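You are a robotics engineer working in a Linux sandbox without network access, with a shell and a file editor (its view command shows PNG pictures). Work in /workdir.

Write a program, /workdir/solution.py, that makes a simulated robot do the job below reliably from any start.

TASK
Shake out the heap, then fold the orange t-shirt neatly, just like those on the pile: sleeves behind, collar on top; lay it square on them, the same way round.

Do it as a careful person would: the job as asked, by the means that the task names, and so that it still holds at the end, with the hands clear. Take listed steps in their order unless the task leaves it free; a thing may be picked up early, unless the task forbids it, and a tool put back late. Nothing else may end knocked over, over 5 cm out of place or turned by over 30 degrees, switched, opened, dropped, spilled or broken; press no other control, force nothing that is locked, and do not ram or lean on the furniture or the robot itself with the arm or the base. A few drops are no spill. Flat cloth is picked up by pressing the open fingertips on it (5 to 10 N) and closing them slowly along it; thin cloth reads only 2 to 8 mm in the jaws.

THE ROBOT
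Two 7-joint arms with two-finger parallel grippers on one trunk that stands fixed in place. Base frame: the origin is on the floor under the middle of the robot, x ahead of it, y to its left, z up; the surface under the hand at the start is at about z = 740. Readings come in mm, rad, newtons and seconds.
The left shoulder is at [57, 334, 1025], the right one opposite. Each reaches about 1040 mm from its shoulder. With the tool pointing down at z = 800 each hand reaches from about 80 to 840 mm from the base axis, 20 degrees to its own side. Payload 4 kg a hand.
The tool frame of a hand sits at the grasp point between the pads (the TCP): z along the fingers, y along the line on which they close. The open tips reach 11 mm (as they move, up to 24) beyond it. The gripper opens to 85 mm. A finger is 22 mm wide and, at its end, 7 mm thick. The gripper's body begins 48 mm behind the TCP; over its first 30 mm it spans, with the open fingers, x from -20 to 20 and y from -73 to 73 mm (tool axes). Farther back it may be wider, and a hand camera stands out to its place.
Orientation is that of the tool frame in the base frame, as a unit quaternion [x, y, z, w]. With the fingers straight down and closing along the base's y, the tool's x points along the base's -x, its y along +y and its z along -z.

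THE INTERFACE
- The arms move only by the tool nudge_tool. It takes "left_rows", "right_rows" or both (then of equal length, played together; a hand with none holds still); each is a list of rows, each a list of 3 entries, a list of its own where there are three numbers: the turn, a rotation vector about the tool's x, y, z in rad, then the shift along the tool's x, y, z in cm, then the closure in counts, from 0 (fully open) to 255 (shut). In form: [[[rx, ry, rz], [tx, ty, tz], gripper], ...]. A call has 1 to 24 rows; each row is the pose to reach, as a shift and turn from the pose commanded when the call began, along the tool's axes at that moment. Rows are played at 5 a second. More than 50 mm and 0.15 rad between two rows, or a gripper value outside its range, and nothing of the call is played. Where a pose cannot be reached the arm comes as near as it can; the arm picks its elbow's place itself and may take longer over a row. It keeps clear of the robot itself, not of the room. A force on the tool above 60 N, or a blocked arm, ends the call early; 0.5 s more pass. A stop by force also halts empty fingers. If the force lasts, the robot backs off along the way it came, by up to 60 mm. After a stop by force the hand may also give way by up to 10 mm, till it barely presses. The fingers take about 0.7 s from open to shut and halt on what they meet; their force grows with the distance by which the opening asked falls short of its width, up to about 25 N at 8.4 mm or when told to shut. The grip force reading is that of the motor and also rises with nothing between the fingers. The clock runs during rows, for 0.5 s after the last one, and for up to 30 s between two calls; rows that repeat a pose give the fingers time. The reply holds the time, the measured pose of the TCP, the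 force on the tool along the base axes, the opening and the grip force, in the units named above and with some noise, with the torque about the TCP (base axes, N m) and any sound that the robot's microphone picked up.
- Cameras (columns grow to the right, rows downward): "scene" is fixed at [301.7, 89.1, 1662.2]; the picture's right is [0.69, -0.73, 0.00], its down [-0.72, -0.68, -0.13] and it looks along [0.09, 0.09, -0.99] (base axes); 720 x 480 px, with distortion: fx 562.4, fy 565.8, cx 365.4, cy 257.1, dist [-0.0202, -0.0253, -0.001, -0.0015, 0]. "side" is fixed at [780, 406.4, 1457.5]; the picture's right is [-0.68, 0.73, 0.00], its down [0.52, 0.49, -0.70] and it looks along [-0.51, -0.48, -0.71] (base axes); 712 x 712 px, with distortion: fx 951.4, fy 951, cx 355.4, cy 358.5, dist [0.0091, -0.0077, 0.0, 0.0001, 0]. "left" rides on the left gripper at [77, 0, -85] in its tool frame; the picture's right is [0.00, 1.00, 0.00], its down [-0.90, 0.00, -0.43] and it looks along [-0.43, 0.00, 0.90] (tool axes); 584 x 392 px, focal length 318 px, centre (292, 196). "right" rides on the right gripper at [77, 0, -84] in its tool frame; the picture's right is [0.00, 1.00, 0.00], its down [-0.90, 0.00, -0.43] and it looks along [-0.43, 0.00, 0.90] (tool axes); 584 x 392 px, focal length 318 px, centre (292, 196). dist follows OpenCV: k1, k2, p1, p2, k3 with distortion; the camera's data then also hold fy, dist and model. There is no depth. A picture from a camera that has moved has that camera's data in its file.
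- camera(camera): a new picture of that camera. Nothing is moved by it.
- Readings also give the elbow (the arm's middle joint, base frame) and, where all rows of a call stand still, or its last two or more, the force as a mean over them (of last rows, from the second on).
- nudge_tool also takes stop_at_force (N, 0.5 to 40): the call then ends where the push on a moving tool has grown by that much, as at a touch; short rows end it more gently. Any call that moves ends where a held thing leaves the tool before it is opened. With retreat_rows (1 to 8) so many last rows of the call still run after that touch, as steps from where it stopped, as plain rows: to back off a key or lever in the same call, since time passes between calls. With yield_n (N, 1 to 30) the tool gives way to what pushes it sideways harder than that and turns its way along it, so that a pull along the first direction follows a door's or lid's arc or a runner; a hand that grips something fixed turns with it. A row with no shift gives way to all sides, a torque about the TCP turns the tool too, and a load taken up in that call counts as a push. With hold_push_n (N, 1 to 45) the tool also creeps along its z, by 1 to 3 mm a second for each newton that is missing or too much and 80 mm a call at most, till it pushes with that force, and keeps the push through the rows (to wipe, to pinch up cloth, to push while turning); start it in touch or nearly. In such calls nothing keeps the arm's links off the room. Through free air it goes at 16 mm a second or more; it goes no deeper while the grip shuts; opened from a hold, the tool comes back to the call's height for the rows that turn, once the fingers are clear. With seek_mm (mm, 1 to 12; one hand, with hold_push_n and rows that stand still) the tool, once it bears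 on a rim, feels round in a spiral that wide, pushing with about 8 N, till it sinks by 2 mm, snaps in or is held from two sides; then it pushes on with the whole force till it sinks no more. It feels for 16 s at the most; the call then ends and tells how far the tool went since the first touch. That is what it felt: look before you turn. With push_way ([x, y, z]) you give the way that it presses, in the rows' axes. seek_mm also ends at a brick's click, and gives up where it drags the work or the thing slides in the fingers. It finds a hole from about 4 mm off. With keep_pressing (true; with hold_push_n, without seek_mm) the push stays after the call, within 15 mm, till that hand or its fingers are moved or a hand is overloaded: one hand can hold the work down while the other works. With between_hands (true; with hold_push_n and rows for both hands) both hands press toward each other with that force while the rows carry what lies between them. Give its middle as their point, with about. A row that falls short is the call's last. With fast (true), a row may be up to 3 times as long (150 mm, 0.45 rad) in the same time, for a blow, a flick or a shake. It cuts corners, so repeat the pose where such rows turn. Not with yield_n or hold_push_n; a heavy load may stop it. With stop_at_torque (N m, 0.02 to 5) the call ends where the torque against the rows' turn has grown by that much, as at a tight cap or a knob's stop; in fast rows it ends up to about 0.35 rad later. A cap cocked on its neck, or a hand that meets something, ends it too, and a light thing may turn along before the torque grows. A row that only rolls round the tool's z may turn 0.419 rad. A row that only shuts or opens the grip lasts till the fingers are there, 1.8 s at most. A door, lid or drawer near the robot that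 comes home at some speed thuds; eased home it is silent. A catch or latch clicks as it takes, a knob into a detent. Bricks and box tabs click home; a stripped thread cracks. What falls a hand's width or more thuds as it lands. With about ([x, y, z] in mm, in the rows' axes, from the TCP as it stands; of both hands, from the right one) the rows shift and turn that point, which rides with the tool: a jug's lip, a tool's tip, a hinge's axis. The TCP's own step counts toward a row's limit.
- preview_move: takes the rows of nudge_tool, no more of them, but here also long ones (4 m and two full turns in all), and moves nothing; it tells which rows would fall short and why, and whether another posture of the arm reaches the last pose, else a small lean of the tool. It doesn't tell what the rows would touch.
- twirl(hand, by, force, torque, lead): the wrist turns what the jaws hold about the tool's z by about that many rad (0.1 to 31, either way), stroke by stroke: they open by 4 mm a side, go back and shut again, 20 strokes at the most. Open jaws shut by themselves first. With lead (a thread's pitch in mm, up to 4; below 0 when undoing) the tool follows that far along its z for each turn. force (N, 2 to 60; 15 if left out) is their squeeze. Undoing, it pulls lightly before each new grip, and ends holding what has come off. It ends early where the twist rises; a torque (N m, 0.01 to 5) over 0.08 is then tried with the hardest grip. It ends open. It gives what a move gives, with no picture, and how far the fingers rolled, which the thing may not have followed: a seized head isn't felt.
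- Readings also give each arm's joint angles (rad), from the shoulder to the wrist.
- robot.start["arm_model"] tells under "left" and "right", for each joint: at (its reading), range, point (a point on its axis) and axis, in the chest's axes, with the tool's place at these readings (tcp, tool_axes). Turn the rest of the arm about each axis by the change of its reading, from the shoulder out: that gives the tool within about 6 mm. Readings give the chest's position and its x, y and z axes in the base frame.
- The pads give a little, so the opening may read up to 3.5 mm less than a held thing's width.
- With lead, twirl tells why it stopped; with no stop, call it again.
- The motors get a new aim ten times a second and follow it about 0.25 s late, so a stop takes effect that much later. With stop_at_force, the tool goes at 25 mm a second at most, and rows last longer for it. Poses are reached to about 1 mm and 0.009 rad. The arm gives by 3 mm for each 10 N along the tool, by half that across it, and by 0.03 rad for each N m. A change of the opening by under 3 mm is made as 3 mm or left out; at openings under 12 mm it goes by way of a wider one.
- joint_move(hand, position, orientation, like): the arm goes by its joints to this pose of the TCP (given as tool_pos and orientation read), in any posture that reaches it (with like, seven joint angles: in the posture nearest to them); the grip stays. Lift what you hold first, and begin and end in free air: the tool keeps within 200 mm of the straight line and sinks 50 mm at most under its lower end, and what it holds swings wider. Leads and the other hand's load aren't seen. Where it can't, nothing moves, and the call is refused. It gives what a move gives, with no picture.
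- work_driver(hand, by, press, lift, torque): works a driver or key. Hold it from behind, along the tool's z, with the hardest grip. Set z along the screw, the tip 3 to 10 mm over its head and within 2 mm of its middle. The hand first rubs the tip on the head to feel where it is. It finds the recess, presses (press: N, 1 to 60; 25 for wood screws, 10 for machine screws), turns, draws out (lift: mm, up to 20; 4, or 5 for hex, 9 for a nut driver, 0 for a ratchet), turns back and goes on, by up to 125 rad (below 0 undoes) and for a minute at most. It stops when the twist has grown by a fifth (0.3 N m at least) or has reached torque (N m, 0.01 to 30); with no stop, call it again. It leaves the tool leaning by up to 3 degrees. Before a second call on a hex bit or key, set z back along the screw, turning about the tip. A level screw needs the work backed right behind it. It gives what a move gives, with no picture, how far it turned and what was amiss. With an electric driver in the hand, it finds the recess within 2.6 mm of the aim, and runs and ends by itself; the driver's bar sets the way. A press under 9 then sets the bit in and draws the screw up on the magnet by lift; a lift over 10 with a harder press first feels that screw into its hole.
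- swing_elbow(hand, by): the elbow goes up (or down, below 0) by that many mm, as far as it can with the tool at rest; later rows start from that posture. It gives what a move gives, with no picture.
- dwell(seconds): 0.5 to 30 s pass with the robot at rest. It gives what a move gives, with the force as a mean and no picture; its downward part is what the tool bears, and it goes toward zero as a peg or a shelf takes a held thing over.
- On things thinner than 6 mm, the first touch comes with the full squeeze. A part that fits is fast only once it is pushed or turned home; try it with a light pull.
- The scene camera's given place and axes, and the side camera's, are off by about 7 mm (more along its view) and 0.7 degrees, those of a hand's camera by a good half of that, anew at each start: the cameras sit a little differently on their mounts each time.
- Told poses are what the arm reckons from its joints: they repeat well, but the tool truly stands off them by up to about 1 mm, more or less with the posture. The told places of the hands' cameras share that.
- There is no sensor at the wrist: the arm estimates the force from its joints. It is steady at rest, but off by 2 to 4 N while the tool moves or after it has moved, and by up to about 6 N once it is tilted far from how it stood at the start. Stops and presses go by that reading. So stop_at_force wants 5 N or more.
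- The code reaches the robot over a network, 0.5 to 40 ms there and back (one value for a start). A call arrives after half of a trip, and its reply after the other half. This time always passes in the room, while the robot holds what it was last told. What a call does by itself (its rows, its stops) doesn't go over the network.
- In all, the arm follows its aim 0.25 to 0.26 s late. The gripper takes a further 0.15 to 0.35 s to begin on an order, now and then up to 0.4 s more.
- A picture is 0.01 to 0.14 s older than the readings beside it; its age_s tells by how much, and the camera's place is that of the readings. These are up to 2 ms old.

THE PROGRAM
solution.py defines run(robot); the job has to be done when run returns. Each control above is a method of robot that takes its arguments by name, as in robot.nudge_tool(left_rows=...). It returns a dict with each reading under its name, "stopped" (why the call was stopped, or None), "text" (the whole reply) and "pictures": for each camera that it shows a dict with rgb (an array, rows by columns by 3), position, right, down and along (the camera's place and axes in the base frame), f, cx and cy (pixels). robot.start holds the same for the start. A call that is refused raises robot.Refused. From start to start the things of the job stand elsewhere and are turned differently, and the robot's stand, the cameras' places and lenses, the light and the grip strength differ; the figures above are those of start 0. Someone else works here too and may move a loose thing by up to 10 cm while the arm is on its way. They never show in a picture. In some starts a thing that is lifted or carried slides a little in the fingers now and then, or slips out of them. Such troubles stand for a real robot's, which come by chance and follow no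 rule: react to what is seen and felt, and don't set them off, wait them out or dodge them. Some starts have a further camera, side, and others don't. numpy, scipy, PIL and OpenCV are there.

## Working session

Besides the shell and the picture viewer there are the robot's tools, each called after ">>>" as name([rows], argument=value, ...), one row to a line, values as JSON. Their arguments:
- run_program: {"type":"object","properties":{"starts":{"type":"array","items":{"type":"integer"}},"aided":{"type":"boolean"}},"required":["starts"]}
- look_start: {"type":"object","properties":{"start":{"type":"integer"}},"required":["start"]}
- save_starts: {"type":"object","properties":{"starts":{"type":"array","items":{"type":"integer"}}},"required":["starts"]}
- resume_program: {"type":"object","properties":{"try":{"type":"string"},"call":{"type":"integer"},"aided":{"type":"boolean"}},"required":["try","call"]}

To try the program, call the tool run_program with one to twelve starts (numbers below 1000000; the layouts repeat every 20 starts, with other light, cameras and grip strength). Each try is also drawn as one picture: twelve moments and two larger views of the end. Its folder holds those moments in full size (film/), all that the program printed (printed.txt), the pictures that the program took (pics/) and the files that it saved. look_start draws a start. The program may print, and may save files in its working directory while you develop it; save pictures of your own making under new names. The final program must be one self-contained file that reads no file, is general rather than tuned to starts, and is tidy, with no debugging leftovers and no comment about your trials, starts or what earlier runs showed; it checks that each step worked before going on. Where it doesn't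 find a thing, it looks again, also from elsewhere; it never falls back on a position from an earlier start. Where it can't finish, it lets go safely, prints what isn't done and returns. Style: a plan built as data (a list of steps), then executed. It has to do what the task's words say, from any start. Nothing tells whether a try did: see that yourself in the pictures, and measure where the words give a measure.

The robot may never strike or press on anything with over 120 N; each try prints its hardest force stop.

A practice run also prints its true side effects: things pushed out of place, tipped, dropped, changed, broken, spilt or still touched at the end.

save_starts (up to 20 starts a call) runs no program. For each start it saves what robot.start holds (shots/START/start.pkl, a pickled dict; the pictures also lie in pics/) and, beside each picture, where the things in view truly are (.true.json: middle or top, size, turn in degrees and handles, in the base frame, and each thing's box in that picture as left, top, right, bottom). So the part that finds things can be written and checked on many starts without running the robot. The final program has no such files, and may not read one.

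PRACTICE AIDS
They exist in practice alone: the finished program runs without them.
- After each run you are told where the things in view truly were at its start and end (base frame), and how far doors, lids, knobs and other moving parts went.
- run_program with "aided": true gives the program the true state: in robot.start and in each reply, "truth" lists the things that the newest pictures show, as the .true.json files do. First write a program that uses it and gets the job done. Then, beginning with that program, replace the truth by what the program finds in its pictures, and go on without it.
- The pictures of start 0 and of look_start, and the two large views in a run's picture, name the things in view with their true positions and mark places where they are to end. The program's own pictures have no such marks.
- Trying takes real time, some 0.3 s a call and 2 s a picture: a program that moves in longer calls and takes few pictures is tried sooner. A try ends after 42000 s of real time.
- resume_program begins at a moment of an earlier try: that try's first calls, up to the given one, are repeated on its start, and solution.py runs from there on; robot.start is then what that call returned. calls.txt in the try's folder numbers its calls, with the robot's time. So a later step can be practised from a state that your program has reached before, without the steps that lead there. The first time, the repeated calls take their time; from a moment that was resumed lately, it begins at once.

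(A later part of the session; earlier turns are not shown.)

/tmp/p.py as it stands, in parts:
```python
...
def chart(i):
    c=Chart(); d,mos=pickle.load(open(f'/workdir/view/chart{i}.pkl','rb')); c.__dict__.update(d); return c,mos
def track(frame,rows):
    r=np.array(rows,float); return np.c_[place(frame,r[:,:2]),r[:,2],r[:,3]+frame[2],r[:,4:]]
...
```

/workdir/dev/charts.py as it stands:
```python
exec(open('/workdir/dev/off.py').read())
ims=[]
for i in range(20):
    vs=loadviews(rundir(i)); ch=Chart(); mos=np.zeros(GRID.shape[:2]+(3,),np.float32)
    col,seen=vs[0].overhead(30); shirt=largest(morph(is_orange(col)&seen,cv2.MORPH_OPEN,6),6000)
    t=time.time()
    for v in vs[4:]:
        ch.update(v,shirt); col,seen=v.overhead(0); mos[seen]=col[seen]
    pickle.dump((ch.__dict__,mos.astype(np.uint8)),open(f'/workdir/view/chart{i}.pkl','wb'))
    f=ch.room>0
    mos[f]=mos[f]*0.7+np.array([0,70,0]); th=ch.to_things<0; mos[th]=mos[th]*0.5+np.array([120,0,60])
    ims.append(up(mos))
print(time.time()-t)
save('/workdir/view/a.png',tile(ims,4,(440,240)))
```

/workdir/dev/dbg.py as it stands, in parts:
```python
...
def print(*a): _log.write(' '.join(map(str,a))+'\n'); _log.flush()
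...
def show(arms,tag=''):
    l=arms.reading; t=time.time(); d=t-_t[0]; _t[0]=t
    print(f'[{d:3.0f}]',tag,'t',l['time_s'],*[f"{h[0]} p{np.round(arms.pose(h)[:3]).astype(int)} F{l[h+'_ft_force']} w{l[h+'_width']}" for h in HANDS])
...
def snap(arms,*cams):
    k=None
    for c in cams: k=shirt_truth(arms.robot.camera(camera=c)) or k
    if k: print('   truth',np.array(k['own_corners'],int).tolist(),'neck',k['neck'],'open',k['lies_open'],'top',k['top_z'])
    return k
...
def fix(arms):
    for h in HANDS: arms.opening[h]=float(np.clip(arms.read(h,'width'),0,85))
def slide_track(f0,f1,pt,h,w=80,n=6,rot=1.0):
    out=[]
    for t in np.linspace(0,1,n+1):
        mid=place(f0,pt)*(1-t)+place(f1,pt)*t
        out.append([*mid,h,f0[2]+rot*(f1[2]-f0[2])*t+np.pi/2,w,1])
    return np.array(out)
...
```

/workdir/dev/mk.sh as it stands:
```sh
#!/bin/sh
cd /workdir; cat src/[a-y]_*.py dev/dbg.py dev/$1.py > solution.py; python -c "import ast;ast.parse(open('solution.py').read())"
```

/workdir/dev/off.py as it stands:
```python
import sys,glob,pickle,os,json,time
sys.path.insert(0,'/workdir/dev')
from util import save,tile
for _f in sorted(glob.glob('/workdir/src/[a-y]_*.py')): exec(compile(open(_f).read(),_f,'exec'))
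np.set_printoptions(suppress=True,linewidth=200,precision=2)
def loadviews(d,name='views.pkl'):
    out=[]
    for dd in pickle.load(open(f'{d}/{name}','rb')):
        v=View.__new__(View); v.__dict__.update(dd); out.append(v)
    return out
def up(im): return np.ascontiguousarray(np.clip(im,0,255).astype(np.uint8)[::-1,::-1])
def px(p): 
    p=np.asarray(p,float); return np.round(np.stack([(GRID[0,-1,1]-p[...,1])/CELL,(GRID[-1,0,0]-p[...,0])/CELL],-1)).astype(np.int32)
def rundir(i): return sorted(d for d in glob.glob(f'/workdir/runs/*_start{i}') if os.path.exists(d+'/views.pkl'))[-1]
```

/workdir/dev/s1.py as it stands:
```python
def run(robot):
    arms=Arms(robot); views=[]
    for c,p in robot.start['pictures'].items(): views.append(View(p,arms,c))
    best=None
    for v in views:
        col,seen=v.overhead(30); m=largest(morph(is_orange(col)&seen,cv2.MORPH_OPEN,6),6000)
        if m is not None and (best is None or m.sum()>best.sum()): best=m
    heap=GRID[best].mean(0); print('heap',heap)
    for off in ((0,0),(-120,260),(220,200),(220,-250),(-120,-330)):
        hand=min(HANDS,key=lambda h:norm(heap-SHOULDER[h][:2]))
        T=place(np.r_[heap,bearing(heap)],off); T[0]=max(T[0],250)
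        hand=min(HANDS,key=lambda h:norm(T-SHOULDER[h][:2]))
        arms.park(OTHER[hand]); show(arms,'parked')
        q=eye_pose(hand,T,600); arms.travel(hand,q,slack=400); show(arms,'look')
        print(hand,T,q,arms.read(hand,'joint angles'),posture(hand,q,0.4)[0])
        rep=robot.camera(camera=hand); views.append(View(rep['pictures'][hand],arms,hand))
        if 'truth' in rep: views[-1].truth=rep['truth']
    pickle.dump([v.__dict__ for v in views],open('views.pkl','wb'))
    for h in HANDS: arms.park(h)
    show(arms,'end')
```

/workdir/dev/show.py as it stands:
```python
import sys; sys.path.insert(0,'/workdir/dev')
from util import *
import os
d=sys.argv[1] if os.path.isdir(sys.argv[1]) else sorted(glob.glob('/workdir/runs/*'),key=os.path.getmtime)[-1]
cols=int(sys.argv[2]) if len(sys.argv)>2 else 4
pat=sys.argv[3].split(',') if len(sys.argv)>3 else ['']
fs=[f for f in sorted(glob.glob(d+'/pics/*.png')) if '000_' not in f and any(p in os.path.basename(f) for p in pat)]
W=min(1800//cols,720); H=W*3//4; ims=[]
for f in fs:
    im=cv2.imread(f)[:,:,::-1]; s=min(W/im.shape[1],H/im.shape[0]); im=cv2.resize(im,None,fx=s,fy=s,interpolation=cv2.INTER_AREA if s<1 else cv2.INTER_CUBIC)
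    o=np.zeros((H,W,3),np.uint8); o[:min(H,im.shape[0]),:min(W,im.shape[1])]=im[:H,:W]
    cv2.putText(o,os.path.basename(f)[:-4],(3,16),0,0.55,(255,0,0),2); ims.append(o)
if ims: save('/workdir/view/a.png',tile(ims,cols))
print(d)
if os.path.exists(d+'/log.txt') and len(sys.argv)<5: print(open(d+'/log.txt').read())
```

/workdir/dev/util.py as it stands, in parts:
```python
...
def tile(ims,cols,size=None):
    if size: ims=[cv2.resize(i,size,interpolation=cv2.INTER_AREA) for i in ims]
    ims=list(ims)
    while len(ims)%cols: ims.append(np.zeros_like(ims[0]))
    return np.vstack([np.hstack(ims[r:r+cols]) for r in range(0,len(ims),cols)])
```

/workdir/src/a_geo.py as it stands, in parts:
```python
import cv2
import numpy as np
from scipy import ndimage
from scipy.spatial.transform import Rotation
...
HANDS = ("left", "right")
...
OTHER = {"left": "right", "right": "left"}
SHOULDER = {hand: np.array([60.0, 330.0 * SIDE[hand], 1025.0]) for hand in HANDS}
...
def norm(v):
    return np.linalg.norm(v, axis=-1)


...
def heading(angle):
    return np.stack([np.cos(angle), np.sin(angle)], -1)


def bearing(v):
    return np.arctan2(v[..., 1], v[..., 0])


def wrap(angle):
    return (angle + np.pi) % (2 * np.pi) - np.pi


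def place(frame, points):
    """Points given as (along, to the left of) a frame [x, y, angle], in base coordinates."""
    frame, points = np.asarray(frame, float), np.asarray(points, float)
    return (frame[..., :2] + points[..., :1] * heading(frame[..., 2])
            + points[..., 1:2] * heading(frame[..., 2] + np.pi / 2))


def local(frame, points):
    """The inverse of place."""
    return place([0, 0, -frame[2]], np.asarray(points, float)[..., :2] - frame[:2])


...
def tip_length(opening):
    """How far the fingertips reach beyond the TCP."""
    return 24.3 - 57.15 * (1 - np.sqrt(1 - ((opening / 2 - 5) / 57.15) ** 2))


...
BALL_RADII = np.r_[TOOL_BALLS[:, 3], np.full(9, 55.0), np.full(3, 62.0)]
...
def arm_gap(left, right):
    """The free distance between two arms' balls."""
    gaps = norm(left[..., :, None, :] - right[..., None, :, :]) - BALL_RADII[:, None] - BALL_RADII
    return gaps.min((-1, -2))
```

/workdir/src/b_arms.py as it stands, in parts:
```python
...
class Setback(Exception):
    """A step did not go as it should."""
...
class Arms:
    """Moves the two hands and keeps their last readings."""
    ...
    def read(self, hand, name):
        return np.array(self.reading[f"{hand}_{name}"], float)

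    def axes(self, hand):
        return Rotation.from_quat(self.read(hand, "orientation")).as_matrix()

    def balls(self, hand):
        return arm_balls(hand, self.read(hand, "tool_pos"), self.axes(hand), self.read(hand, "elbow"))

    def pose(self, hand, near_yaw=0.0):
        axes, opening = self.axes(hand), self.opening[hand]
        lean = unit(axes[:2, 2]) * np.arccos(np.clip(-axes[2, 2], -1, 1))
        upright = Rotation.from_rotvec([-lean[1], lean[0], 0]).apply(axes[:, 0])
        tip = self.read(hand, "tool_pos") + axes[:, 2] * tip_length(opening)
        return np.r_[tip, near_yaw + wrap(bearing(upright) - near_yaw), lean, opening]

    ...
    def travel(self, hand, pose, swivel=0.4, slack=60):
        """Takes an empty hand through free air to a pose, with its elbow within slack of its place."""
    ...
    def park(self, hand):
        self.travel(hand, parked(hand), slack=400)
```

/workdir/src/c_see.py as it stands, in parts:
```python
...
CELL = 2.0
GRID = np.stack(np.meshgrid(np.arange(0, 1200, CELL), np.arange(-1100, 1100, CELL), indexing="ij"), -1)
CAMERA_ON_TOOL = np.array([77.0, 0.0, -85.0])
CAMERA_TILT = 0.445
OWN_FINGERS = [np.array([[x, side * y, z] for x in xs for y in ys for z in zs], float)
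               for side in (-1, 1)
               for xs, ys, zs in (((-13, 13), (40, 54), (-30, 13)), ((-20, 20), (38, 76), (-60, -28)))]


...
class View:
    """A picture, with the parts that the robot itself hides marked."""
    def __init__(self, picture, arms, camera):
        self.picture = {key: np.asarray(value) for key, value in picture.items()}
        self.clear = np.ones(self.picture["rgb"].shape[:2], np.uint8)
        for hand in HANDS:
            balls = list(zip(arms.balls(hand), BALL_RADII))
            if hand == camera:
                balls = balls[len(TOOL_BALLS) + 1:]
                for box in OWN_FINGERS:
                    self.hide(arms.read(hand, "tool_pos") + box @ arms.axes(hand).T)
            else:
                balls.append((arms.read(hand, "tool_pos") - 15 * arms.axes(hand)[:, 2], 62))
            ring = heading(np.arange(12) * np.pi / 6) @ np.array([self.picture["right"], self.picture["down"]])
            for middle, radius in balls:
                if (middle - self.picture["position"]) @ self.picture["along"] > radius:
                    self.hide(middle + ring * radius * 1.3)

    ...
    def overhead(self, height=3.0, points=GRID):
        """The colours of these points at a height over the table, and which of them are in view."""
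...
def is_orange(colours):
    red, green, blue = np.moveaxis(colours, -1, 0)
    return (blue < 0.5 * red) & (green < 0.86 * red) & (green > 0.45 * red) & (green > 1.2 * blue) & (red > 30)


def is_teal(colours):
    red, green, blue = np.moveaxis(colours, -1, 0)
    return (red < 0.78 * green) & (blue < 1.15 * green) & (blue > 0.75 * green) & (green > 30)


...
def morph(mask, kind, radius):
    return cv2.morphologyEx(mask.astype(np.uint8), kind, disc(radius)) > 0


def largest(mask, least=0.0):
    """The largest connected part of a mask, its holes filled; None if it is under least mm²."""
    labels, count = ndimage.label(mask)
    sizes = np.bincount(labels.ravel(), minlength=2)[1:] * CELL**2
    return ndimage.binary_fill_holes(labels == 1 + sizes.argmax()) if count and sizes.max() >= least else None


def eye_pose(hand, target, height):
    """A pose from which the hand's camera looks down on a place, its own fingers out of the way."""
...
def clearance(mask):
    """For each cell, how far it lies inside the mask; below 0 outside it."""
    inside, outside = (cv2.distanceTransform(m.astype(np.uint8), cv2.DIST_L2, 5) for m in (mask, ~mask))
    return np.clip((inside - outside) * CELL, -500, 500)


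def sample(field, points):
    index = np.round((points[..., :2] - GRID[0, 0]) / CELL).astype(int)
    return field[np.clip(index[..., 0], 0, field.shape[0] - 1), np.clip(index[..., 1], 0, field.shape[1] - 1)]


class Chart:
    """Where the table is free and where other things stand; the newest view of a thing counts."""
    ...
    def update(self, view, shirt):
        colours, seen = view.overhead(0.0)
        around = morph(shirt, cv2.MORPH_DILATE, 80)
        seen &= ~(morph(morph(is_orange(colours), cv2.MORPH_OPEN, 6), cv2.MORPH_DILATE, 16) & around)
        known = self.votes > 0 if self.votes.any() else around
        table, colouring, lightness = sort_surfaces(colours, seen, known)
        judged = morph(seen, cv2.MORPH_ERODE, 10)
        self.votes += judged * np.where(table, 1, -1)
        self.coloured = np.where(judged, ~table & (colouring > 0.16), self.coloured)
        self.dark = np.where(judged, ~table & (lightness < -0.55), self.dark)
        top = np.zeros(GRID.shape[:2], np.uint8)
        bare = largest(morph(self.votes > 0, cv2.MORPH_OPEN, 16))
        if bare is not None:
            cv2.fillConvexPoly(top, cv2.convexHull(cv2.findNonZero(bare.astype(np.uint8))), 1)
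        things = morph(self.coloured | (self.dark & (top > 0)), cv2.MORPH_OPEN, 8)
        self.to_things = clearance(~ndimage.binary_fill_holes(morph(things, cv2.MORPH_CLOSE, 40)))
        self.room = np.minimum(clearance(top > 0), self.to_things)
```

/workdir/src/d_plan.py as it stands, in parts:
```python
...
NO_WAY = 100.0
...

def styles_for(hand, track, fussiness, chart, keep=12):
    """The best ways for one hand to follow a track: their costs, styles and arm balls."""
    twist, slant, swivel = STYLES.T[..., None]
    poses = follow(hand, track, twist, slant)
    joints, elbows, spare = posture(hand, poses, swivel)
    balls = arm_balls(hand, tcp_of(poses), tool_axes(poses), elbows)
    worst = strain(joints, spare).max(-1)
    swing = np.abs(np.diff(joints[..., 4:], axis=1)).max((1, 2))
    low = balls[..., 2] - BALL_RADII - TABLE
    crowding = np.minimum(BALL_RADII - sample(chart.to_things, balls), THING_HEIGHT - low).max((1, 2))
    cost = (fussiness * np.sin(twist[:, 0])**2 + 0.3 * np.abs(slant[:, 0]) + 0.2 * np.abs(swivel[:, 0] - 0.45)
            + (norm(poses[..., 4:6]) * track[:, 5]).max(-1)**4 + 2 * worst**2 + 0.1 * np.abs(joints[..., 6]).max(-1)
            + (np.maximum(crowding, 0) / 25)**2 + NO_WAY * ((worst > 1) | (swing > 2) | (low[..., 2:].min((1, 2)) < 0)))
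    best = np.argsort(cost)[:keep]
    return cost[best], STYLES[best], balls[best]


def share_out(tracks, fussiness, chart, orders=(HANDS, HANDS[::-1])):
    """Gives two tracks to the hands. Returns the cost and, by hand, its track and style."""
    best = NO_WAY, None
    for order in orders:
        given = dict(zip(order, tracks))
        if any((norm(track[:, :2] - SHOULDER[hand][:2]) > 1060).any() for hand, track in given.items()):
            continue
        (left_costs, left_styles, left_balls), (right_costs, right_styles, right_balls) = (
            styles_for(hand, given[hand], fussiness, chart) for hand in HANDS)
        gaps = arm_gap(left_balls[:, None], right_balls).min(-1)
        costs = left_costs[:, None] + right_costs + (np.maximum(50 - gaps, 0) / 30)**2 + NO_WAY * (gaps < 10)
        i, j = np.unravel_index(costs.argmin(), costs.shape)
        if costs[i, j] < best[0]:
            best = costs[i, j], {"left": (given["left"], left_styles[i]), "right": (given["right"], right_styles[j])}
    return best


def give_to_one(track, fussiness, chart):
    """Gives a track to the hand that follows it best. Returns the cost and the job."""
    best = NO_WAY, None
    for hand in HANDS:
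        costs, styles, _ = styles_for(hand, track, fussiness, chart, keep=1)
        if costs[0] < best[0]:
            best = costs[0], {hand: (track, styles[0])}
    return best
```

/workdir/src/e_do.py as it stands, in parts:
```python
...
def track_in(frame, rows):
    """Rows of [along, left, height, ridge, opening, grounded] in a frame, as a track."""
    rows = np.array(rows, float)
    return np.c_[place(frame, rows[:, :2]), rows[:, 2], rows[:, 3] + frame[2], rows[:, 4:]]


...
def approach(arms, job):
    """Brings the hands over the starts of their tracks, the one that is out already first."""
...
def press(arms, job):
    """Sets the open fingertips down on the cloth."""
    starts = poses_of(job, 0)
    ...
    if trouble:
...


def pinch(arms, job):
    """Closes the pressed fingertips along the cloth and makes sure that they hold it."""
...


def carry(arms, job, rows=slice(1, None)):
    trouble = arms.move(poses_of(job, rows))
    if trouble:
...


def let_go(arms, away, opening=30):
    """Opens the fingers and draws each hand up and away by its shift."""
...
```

View /workdir/view/a.png

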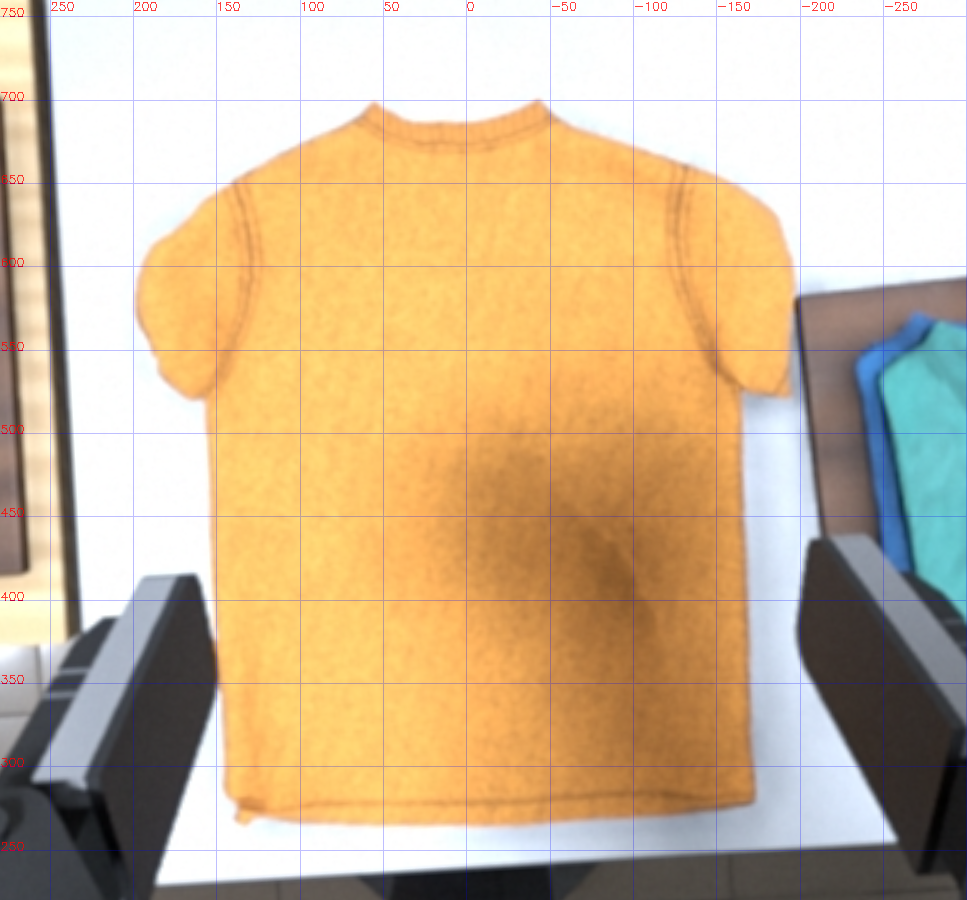

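```bash
cd /workdir; cat > src/f_shape.py <<'E'


# ------------------------------------------------------------------ shapes
# The shirt's frame stands on the middle of its hem and points to its collar.
# A folded shirt's frame stands on its middle and points to its collar too.

BODY_HALF, ARMPIT, SHIRT_LENGTH = 159.0, 255.0, 432.0
FOLDED_HALF, FOLDED_LENGTH, PILE_HEIGHT = 94.0, 226.0, 54.0


def stroke(*corners):
    """Points every few mm along a line through these corners."""
    corners = np.array(corners, float)
    return np.vstack([np.linspace(a, b, int(norm(b - a) / 8) + 2)[:-1] for a, b in zip(corners, corners[1:])])


def both_sides(points):
    return np.vstack([points, points * [1, -1]])


HEM = both_sides(stroke((0, 0), (3, 130)))
FLANK = stroke((25, BODY_HALF), (ARMPIT - 25, BODY_HALF))
NECKLINE = both_sides(stroke((419, 0), (421, 25), (SHIRT_LENGTH, 50), (420, 60), (410, 85)))
SHOULDER_LINE = stroke((410, 85), (390, 135))
FOLDED = both_sides(stroke((-110, 0), (-108, 70), (-98, 85), (0, 90), (88, 91), (98, 64), (110, 52), (101, 25), (100, 0)))
COLLAR_ARC = both_sides(stroke((42, 0), (47, 22), (62, 40), (80, 50)))


def fit_outline(mask, outline, guesses):
    """The frame that lays an outline best along a mask's edge, and how far off it lies on average."""
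    field = clearance(mask)

    def offsets(frame):
        index = (place(frame[..., None, :], outline) - GRID[0, 0]) / CELL
        return ndimage.map_coordinates(field, np.moveaxis(index, -1, 0), order=1, mode="nearest")

    def misfit(frame):
        return np.minimum(np.abs(offsets(frame)), 30).mean(-1)

    guesses = np.atleast_2d(guesses)
    fits = np.array([least_squares(offsets, guess, x_scale=[1, 1, 0.005], loss="cauchy", f_scale=5).x
                     for guess in guesses[np.argsort(misfit(guesses))[:6]]])
    return fits[misfit(fits).argmin()], misfit(fits).min()


def guesses_around(mask, middle):
    """Frames at all angles that put a given point of theirs on the middle of a mask."""
    frames = np.c_[np.tile(GRID[mask].mean(0), (72, 1)), np.arange(72) * np.pi / 36]
    return np.c_[place(frames, -np.array(middle, float)), frames[:, 2]]


def extent(mask, frame, starts, way):
    """How far a mask reaches from each of these places of a frame, in a direction of that frame."""
    lengths = np.arange(-120, 320.0)
    points = np.array(starts, float)[..., None, :] + lengths[:, None] * way
    return np.where(sample(mask, place(frame, points)), lengths, lengths[0]).max(-1)


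def tip_of(mask, point, depth):
    """The middle of what a mask has within some depth of a point on its edge."""
    cells = GRID[mask]
    return cells[norm(cells - point) < depth].mean(0)


def farthest_tips(mask):
    hull = GRID[tuple(cv2.convexHull(cv2.findNonZero(mask.astype(np.uint8)))[:, 0, ::-1].T)]
    spans = norm(hull[:, None] - hull)
    return [tip_of(mask, hull[i], 31) for i in np.unravel_index(spans.argmax(), spans.shape)]


def collar_contrast(colours, frame):
    """How much darker than its surroundings the arc is where a folded shirt's collar should be."""
    shade = np.log(colours.mean(-1))
    dip = cv2.GaussianBlur(shade, (0, 0), 4.0) - cv2.GaussianBlur(shade, (0, 0), 1.0)
    shifts = np.array([(along, left) for along in range(-20, 21, 2) for left in range(-14, 15, 2)], float)
    return sample(dip, place(frame, COLLAR_ARC + shifts[:, None])).mean(-1).max()


def find_folded(colours, mask):
    """The frame of a folded shirt, turned toward the end that shows the collar, and its misfit."""
    frame, misfit = fit_outline(mask, FOLDED, guesses_around(mask, (0, 0)))
    other, other_misfit = fit_outline(mask, FOLDED, frame + [0, 0, np.pi])
    if other_misfit - 100 * collar_contrast(colours, other) < misfit - 100 * collar_contrast(colours, frame):
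        return other, other_misfit
    return frame, misfit
E
sed -i 's/^from scipy import ndimage/from scipy import ndimage\nfrom scipy.optimize import least_squares/' src/a_geo.py
cat > dev/v3.py <<'E'
exec(open('/workdir/dev/off.py').read())
def things(v):
    t=v.truth
    return t.get('things',t) if isinstance(t,dict) else t
P={}
for i in range(20):
    vs=loadviews(rundir(i))[-5:]
    alls=[t for v in vs for t in things(v)]+[t for f in glob.glob(f'/workdir/shots/{i}/pics/*.true.json') for t in json.load(open(f))['things']]
    alls=[t for t in alls if 'teal' in t['name']][:1]; out=[]
    for v in vs:
        col,seen=v.overhead(44); m=largest(morph(is_teal(col)&seen,cv2.MORPH_OPEN,6),20000)
        if m is None or (morph(m,cv2.MORPH_DILATE,8)&~seen).any(): continue
        f,mis=find_folded(col,m); o,mo=fit_outline(m,FOLDED,f+[0,0,np.pi]); P[i]=f
        s=f'[{mis:.1f}/{mo:.1f} {100*collar_contrast(col,f):.1f}/{100*collar_contrast(col,o):.1f}'
        if alls:
            t=alls[0]; tf=np.r_[t['centre'][:2],np.radians(t['yaw']+90)]; s+=f' {local(tf,f[:2]).round()} {np.degrees(wrap(f[2]-tf[2])):.1f}'
        out.append(s+']')
    F=place(P[i],[194,0]); h=min(HANDS,key=lambda h:norm(F-SHOULDER[h][:2]))
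    print(i,P[i],h,round(norm(F-SHOULDER[h][:2])),round(np.degrees(wrap(P[i][2]-bearing(F-SHOULDER[h][:2])))),*out)
pickle.dump(P,open('/workdir/view/piles.pkl','wb'))
E
python dev/v3.py
```

```text
0 [ 458.78 -331.14    0.15] right 591 6 [2.2/3.9 7.0/0.8 [-3. -3.] 0.7]
1 [ 720.29 -333.45    6.06] right 851 -10 [1.9/3.8 8.3/1.2]
2 [ 688.26 -221.43    5.88] right 808 -25 [1.9/3.7 7.3/1.0 [1. 2.] 1.5] [1.5/3.7 8.6/1.0 [-4. -1.] 0.1]
3 [ 547.11 -295.51    0.39] right 675 13 [1.9/3.9 7.9/1.6 [-2. -1.] 0.2]
4 [ 488.06 -270.23    6.03] right 616 -15 [1.5/3.8 8.4/1.1 [-5.  3.] 0.7]Traceback (most recent call last):
  File "/workdir/dev/v3.py", line 18, in <module>
    F=place(P[i],[194,0]); h=min(HANDS,key=lambda h:norm(F-SHOULDER[h][:2]))
            ~^^^
KeyError: 5
```

```bash
cd /workdir; sed -i 's/np.arange(0, 1200, CELL), np.arange(-1100, 1100, CELL)/np.arange(-400, 1300, CELL), np.arange(-1400, 1400, CELL)/' src/c_see.py; sed -i 's/    F=place(P\[i\]/    if i not in P: print(i,"none"); continue\n    F=place(P[i]/' dev/v3.py; time python dev/v3.py; sed -i 's/(440,240)/(462,280)/' dev/charts.py; time python dev/charts.py
```

```text
0 [ 458.78 -331.14    0.15] right 591 6 [2.2/3.9 7.0/0.8 [-3. -3.] 0.7]
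1 [ 720.29 -333.45    6.06] right 851 -10 [1.9/3.8 8.3/1.2]
2 [ 688.26 -221.43    5.88] right 808 -25 [1.9/3.7 7.3/1.0 [1. 2.] 1.5] [1.5/3.7 8.6/1.0 [-4. -1.] 0.1]
3 [ 547.11 -295.51    0.39] right 675 13 [1.9/3.9 7.9/1.6 [-2. -1.] 0.2]
4 [ 488.06 -270.23    6.03] right 616 -15 [1.5/3.8 8.4/1.1 [-5.  3.] 0.7]
5 none
6 none
7 [ 362.1  -743.2     0.01] right 644 40 [1.6/3.9 8.1/0.9 [ 1. -0.] 0.7] [1.6/3.7 8.2/1.2 [ 1. -0.] 0.7]
8 [ 568.23 -443.76    5.82] right 711 -10 [1.8/4.0 8.2/1.0 [-0.  5.] 1.4]
9 [ 571.49 -854.7     0.29] right 840 51 [1.9/3.9 8.0/1.1] [2.2/3.8 7.6/0.8]
10 none
11 [ 377.4  -397.57    5.97] right 518 -4 [1.9/3.7 7.9/1.1 [-4. -7.] 0.8]
12 none
13 [ 474.12 -480.26    0.15] right 618 20 [1.7/3.6 8.6/1.4 [-2. -4.] 0.9]
14 [ 526.53 -823.65    5.94] right 857 21 [1.9/3.6 7.7/1.0] [1.6/3.7 8.5/1.5]
15 [ 206.58 -687.19    5.33] right 577 9 [1.7/3.5 7.8/1.7 [-1. -3.] 1.1]
16 [ 603.04 -395.79    0.22] right 733 14 [2.2/3.8 7.7/1.1 [-4. -1.] 0.4]
17 [ 298.59 -738.68    5.44] right 664 8 [2.3/4.1 8.6/1.1 [-4. -2.] 0.7]
18 none
19 [ 549.54 -362.97    0.13] right 682 8 [2.1/3.8 8.7/1.1 [-7.  2.] 0.4]
2.63789963722229
real	0m10.641s
user	0m10.418s
sys	0m1.062s

real	0m56.796s
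user	0m55.626s
sys	0m2.763s
```

View /workdir/view/a.png

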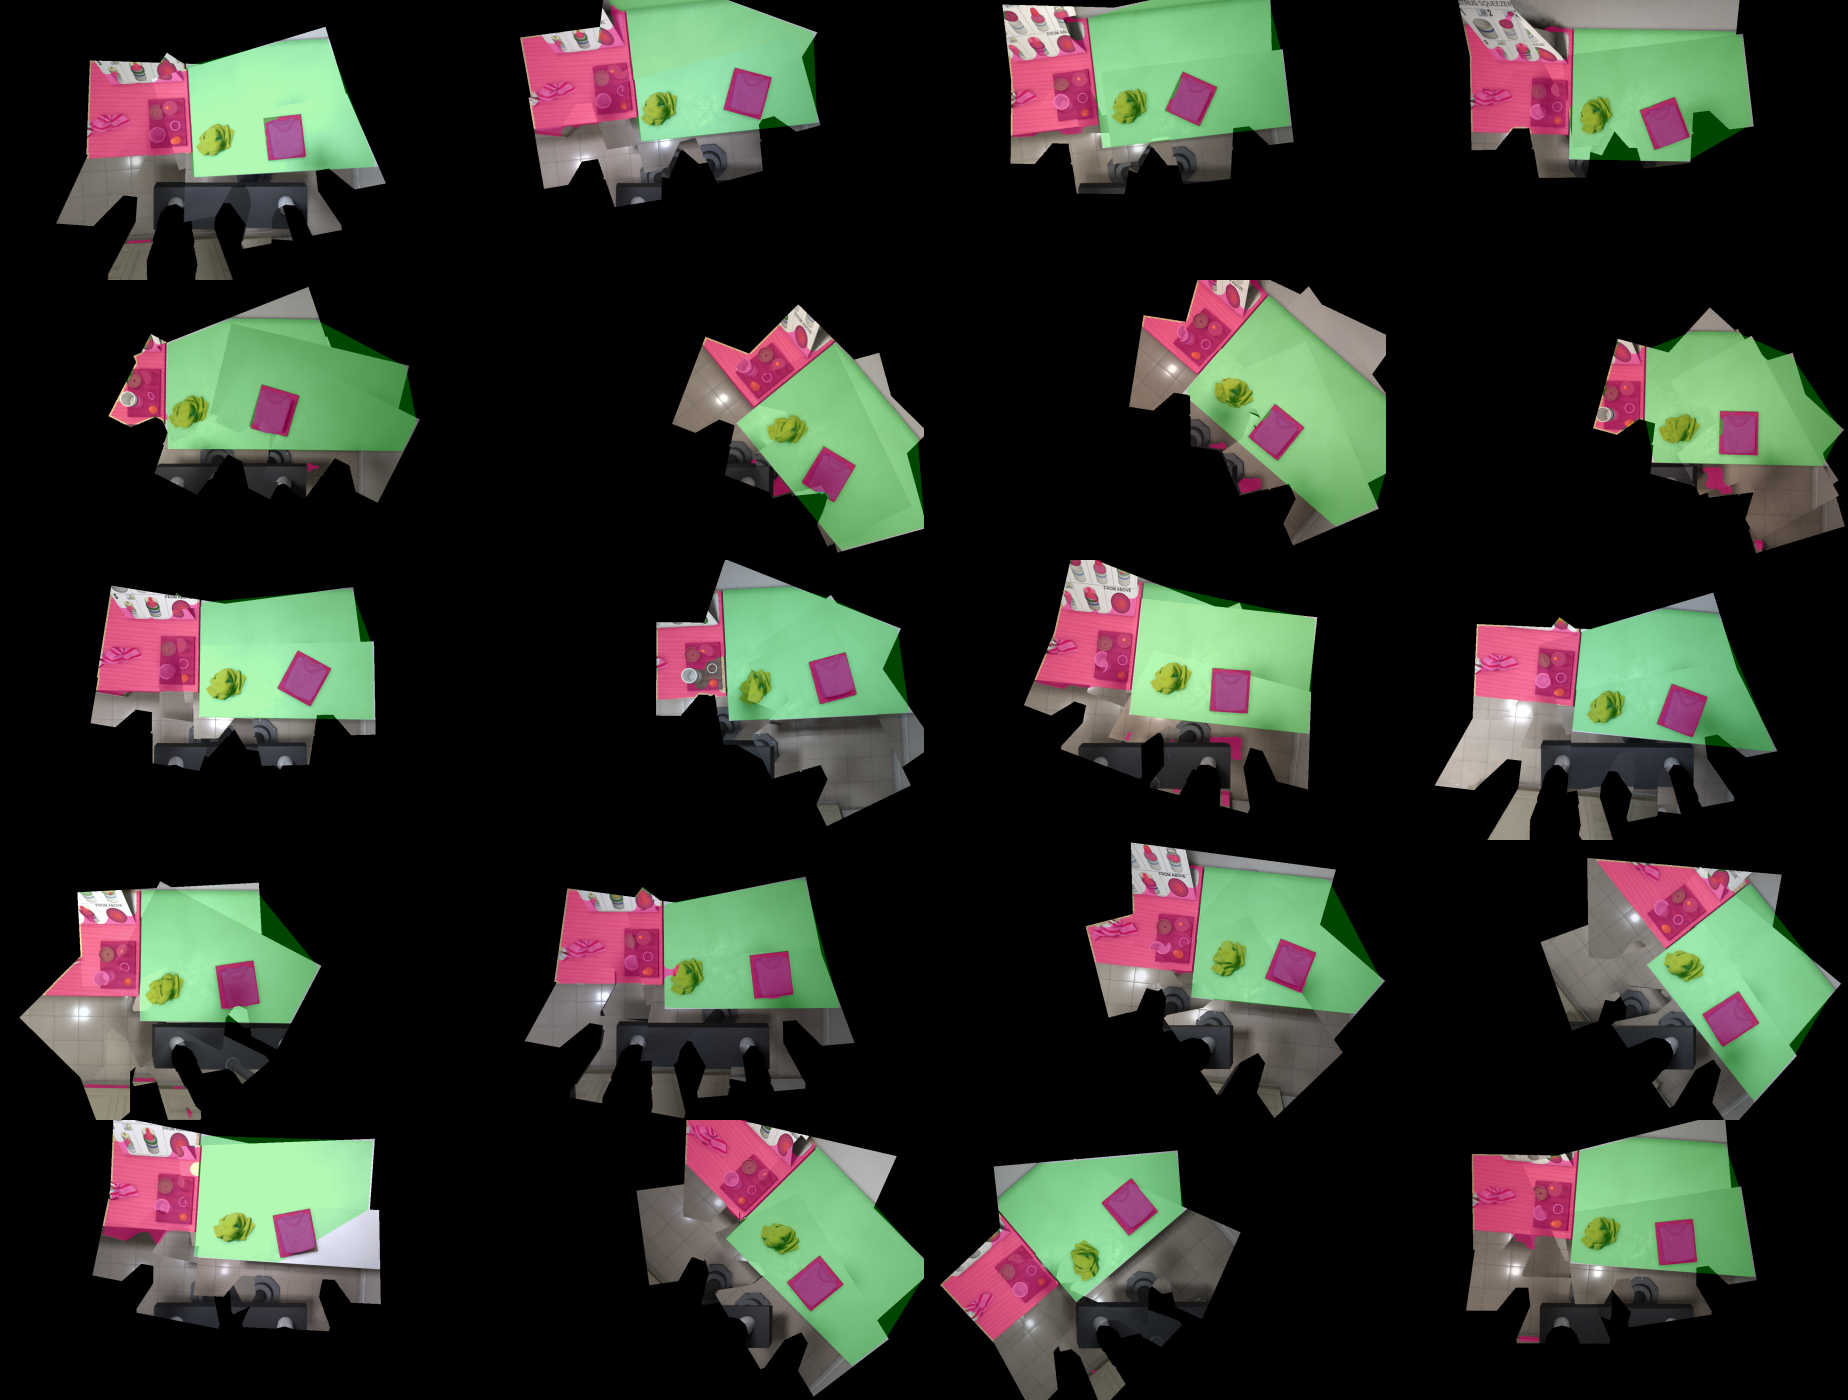

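```bash
cd /workdir; python - <<'E'
s=open('src/c_see.py').read()
s=s.replace('''OWN_FINGERS = [np.array([[x, side * y, z] for x in xs for y in ys for z in zs], float)
               for side in (-1, 1)
               for xs, ys, zs in (((-13, 13), (40, 54), (-30, 13)), ((-20, 20), (38, 76), (-60, -28)))]
''','''

def finger_boxes(opening):
    """The corners of boxes around the pads and knuckles, in tool axes."""
    half, tip = opening / 2, tip_length(opening)
    return [np.array([[x, side * y, z] for x in xs for y in ys for z in zs])
            for side in (-1, 1)
            for xs, ys, zs in (((-13, 13), (half - 2, half + 12), (tip - 41, tip + 2)),
                               ((-20, 20), (half - 4, 76), (-60, tip - 39)))]
''')
s=s.replace("for box in OWN_FINGERS:","for box in finger_boxes(arms.opening[hand]):")
s=s.replace("seen &= ~(morph(morph(is_orange(colours), cv2.MORPH_OPEN, 6), cv2.MORPH_DILATE, 16) & around)",
"cloth = ndimage.binary_fill_holes(morph(is_orange(colours), cv2.MORPH_OPEN, 6))\n        seen &= ~(morph(cloth | shirt, cv2.MORPH_DILATE, 16) & around)")
open('src/c_see.py','w').write(s)
s=open('src/d_plan.py').read()
s=s.replace("def styles_for(hand, track, fussiness, chart, keep=12):","def styles_for(hand, track, fussiness, chart):")
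s=s.replace("The best ways for one hand to follow a track: their costs, styles and arm balls.","The ways for one hand to follow a track, the best first: their costs, styles and arm balls.")
s=s.replace("best = np.argsort(cost)[:keep]","best = np.argsort(cost)[:(cost < NO_WAY).sum()]")
a=s.index("def share_out"); 
s=s[:a]+'''def share_out(tracks, fussiness, chart, orders=(HANDS, HANDS[::-1])):
    """Gives two tracks to the hands. Returns the cost and, by hand, its track and style."""
    best = NO_WAY, None
    for order in orders:
        given = dict(zip(order, tracks))
        if any((norm(track[:, :2] - SHOULDER[hand][:2]) > 1060).any() for hand, track in given.items()):
            continue
        (left_costs, left_styles, left_balls), (right_costs, right_styles, right_balls) = (
            styles_for(hand, given[hand], fussiness, chart) for hand in HANDS)
        sums = left_costs[:, None] + right_costs
        ranking = np.argsort(sums, axis=None)[:900]
        for first in range(0, len(ranking), 60):
            i, j = np.unravel_index(ranking[first:first + 60], sums.shape)
            if sums[i[0], j[0]] > best[0] - 0.1:
                break
            gaps = arm_gap(left_balls[i], right_balls[j]).min(-1)
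            costs = sums[i, j] + (np.maximum(50 - gaps, 0) / 30)**2 + NO_WAY * (gaps < 10)
            k = costs.argmin()
            if costs[k] < best[0]:
                best = costs[k], {"left": (given["left"], left_styles[i[k]]),
                                  "right": (given["right"], right_styles[j[k]])}
    return best


def give_to_one(track, fussiness, chart):
    """Gives a track to the hand that follows it best. Returns the cost and the job."""
    best = NO_WAY, None
    for hand in HANDS:
        costs, styles, _ = styles_for(hand, track, fussiness, chart)
        if len(costs) and costs[0] < best[0]:
            best = costs[0], {hand: (track, styles[0])}
    return best
'''
open('src/d_plan.py','w').write(s)
s=open('src/a_geo.py').read()
s=s.replace('''    gaps = norm(left[..., :, None, :] - right[..., None, :, :]) - BALL_RADII[:, None] - BALL_RADII
    return gaps.min((-1, -2))''','''    squares = (left**2).sum(-1)[..., None] + (right**2).sum(-1)[..., None, :] - 2 * left @ np.swapaxes(right, -1, -2)
    return (np.sqrt(np.maximum(squares, 0)) - BALL_RADII[:, None] - BALL_RADII).min((-1, -2))''')
s=s.replace("import cv2\n","from collections import namedtuple\n\nimport cv2\n")
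open('src/a_geo.py','w').write(s)
E
cat > src/g_eyes.py <<'E'


# ----------------------------------------------------------------- looking

Sight = namedtuple("Sight", "colours mask")
COLOUR_OF = {"shirt": is_orange, "pile": is_teal}
SEARCH_PLACES = [np.array(spot, float) for spot in ((550, -200), (550, 200), (450, -700), (450, 700))]


def patch_of(thing, colours, seen, least=8000):
    return largest(morph(COLOUR_OF[thing](colours) & seen, cv2.MORPH_OPEN, 4), least)


class Eyes:
    """Finds the shirt and the pile with the cameras, and charts the table on the way."""

    def __init__(self, arms):
        self.arms, self.chart = arms, Chart()
        self.places = {}
        self.shirt = np.zeros(GRID.shape[:2], bool)
        self.notice([View(picture, arms, camera) for camera, picture in arms.robot.start["pictures"].items()])

    def notice(self, views):
        """Keeps the places of things that show in these views and have no place yet."""
        for thing in COLOUR_OF.keys() - self.places.keys():
            masks = [mask for view in views if (mask := patch_of(thing, *view.overhead(30))) is not None]
            if masks:
                self.places[thing] = GRID[max(masks, key=np.sum)].mean(0)

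    def picture(self, camera):
        return View(self.arms.robot.camera(camera=camera)["pictures"][camera], self.arms, camera)

    def look_at(self, target, distance=620):
        hand = min(HANDS, key=lambda hand: norm(target - SHOULDER[hand][:2]))
        self.arms.park(OTHER[hand])
        self.arms.travel(hand, eye_pose(hand, target, distance), slack=400)
        return self.picture(hand)

    def search(self, thing):
        self.places.pop(thing, None)
        for spot in SEARCH_PLACES:
            self.notice([self.look_at(spot), self.picture("scene")])
            if thing in self.places:
                return
        raise Setback(f"the {thing} is nowhere to be seen")

    def find(self, thing, height=3.0, distance=620):
        """A whole view of a thing from above, pieced together from several looks if need be."""
        colours, seen, aside = np.zeros(GRID.shape[:2] + (3,), np.float32), np.zeros(GRID.shape[:2], bool), 0
        for _ in range(5):
            if thing not in self.places:
                self.search(thing)
            target = self.places.pop(thing)
            view = self.look_at(target + aside, distance)
            new_colours, new_seen = view.overhead(height)
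            colours, seen = np.where(new_seen[..., None], new_colours, colours), seen | new_seen
            mask = patch_of(thing, colours, seen)
            if mask is None:
                continue
            self.places[thing] = GRID[mask].mean(0)
            if thing == "shirt":
                self.shirt = mask
            self.chart.update(view, self.shirt)
            hidden = morph(mask, cv2.MORPH_DILATE, 4) & ~seen
            if hidden.any():
                aside = 0.5 * (GRID[hidden].mean(0) - self.places[thing])
            elif norm(self.places[thing] - target) < 90:
                return Sight(colours, mask)
        raise Setback(f"no look showed the whole {thing}")

    def change_near(self, hand, thing, sight, height, radius):
        """By how much a thing's edge near a hand is off from where an earlier sight had it."""
        colours, seen = self.picture(hand).overhead(height)
        near = seen & (norm(GRID - self.arms.pose(hand)[:2]) < radius)
        now = ndimage.binary_fill_holes(COLOUR_OF[thing](colours) | (sight.mask & ~COLOUR_OF[thing](sight.colours)))
        changed = morph(near & (now != sight.mask), cv2.MORPH_OPEN, 2)
        return np.abs(clearance(sight.mask)[changed]).max(initial=0)
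E
cat > dev/x5.py <<'E'
def slide(arms,eyes,f0,f1,pt=(0,0)):
    c,job=give_to_one(slide_track(f0,f1,pt,3.0),0,eyes.chart); print('slide',c,{h:j[1] for h,j in job.items()})
    approach(arms,job); press(arms,job); show(arms,'pressed'); carry(arms,job); show(arms,'slid'); let_go(arms,{h:np.zeros(2) for h in job})
def packet(eyes,h=15):
    s=eyes.find('shirt',h,430); f,m=find_folded(*s); print('packet',f,m,100*collar_contrast(s.colours,f)); return f,s
def run(robot):
    arms=Arms(robot); fix(arms); eyes=Eyes(arms); eyes.places.update(shirt=np.array([518.,-8]),pile=np.array([461.,-328]))
    f,s=packet(eyes); P,m=find_folded(*eyes.find('pile',44,430)); print('pile',P,m)
    G=np.r_[place(P,[0,265]),P[2]]; slide(arms,eyes,f,np.r_[G[:2],f[2]+wrap(G[2]-f[2])])
    f,s=packet(eyes); edge=extent(s.mask,f,[(0,0)],(0,-1))[0]; print('edge',edge)
    p=local(P,place(f,[0,-edge+12])); print(p)
    path=[(-40,40),(-20,80),(10,115),(45,140),(75,150),(105,150),(135,135),(158,110),(170,85),(174,70)]
    tr=track_in(P,[[*p,2,0,50,1]]+[[p[0],94-x,z,0,0,0] for x,z in path])
    c,job=give_to_one(tr,50,NoChart); print(c,{h:j[1] for h,j in job.items()})
    approach(arms,job); press(arms,job); show(arms,'pressed'); pinch(arms,job); show(arms,'pinched'); snap(arms,'side')
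    for a,b in ((1,4),(4,6),(6,8),(8,11)): carry(arms,job,slice(a,b)); snap(arms,'side')
    let_go(arms,{h:-20*heading(P[2]+np.pi/2) for h in job}); eyes.places['shirt']=P[:2]; f,s=packet(eyes,70); print(local(P,f[:2])); snap(arms,'side')
E
dev/mk.sh x5
```

```text
(no output)
```

>>> resume_program(try="012_start0", call=104, aided=true)

```text
start 0: the program ran to its end; ended at 196 s after 31 calls; force stops 0; side effects: none; picture: runs/025_start0/film.png
truly, at the start (base frame, mm): small orange t-shirt middle [448.0, 87.0, 772.0], its own corners (two of the hem, then the upper outer ends) [[527.0, 85.0, 741.0], [454.0, 83.0, 741.0], [408.0, 190.0, 741.0], [496.0, 6.0, 741.0]], the middle of its top edge [366.0, 118.0, 745.0], 20% lying open; squeezer cover middle [641.0, 326.0, 785.0], turned -87.0 degrees; pip ring middle [538.0, 324.0, 759.0], turned -87.0 degrees; squeezer cone middle [451.0, 319.0, 773.0], turned -87.0 degrees; squeezer beaker middle [490.0, 425.0, 787.0], turned -87.0 degrees; squeezer board middle [553.0, 381.0, 746.0], turned -87.0 degrees; squeezer strainer middle [615.0, 438.0, 765.0], turned -87.0 degrees; folded teal t-shirt middle [461.0, -328.0, 783.0], turned -82.0 degrees; folded blue t-shirt middle [472.0, -320.0, 762.0], turned -85.0 degrees; linen board middle [465.0, -322.0, 746.0], turned -84.0 degrees; citrus squeezer leaflet middle [890.0, 505.0, 873.0], turned -87.0 degrees
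truly, at the end (base frame, mm): small orange t-shirt middle [465.0, -313.0, 807.0], its own corners (two of the hem, then the upper outer ends) [[378.0, -403.0, 809.0], [374.0, -291.0, 805.0], [452.0, -247.0, 810.0], [477.0, -325.0, 806.0]], the middle of its top edge [356.0, -319.0, 794.0], 28% lying open; folded teal t-shirt middle [465.0, -317.0, 783.0], turned -80.0 degrees; folded blue t-shirt middle [476.0, -307.0, 762.0], turned -83.0 degrees; linen board middle [470.0, -311.0, 746.0], turned -82.0 degrees; squeezer beaker middle [490.0, 425.0, 787.0], turned -87.0 degrees; squeezer cone middle [451.0, 319.0, 773.0], turned -87.0 degrees; pip ring middle [538.0, 324.0, 759.0], turned -87.0 degrees; squeezer board middle [553.0, 381.0, 746.0], turned -87.0 degrees; squeezer strainer middle [615.0, 438.0, 765.0], turned -87.0 degrees; squeezer cover middle [641.0, 326.0, 785.0], turned -87.0 degrees
solution.py:606: RuntimeWarning: divide by zero encountered in log
  shade = np.log(colours.mean(-1))
solution.py:607: RuntimeWarning: invalid value encountered in subtract
  dip = cv2.GaussianBlur(shade, (0, 0), 4.0) - cv2.GaussianBlur(shade, (0, 0), 1.0)
```

```bash
cd /workdir; python dev/show.py last 4
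```

```text
/workdir/runs/025_start0
packet [522.69  -5.47   3.4 ] 6.101336 6.016376
pile [ 463.13 -320.32    0.18] 2.0062637
slide 0.1490116236416999 {'right': array([1.05, 0.  , 0.45])}
[ 29] pressed t 165.2 l p[ 379  430 1081] F[1.2, 0.7, 0.9] w84.7 r p[523  -6 748] F[-1.3, -2.0, 9.4] w81.2
[ 71] slid t 170.5 l p[ 379  430 1081] F[1.3, 0.7, 1.4] w84.7 r p[415 -58 741] F[0.8, 1.8, 7.1] w85.1
packet [410.35 -71.72   6.35] 5.6718597 6.4258814
edge 89.0
[-15.21 177.56]
0.10534759963124829 {'right': array([0.  , 0.  , 0.45])}
[ 42] pressed t 184.1 l p[ 379  430 1081] F[0.7, 0.9, 0.3] w84.7 r p[ 416 -147  746] F[-1.8, 0.6, 8.8] w51.9
[ 29] pinched t 186.2 l p[ 379  430 1081] F[0.7, 1.2, 0.1] w84.7 r p[ 417 -148  746] F[-0.8, 0.4, 13.8] w5.5
   truth [[333, -163, 752], [329, -61, 751], [404, -14, 753], [427, -87, 753]] neck [308.0, -75.0, 742.0] open 0.26 top 782.0
   truth [[352, -262, 825], [353, -193, 755], [428, -148, 754], [451, -207, 778]] neck [337.0, -213.0, 756.0] open 0.2 top 866.0
   truth [[365, -320, 863], [364, -238, 789], [441, -199, 772], [462, -252, 827]] neck [352.0, -265.0, 799.0] open 0.2 top 906.0
   truth [[375, -374, 849], [373, -279, 805], [450, -234, 809], [474, -305, 819]] neck [359.0, -310.0, 796.0] open 0.23 top 892.0
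   truth [[378, -403, 807], [374, -291, 804], [452, -248, 810], [477, -326, 806]] neck [357.0, -319.0, 794.0] open 0.27 top 835.0
packet [ 458.06 -320.11    3.32] 7.5807137 4.8623776
[-4.95  1.14]
   truth [[378, -403, 809], [374, -291, 805], [452, -247, 810], [477, -325, 806]] neck [356.0, -319.0, 794.0] open 0.28 top 835.0
```

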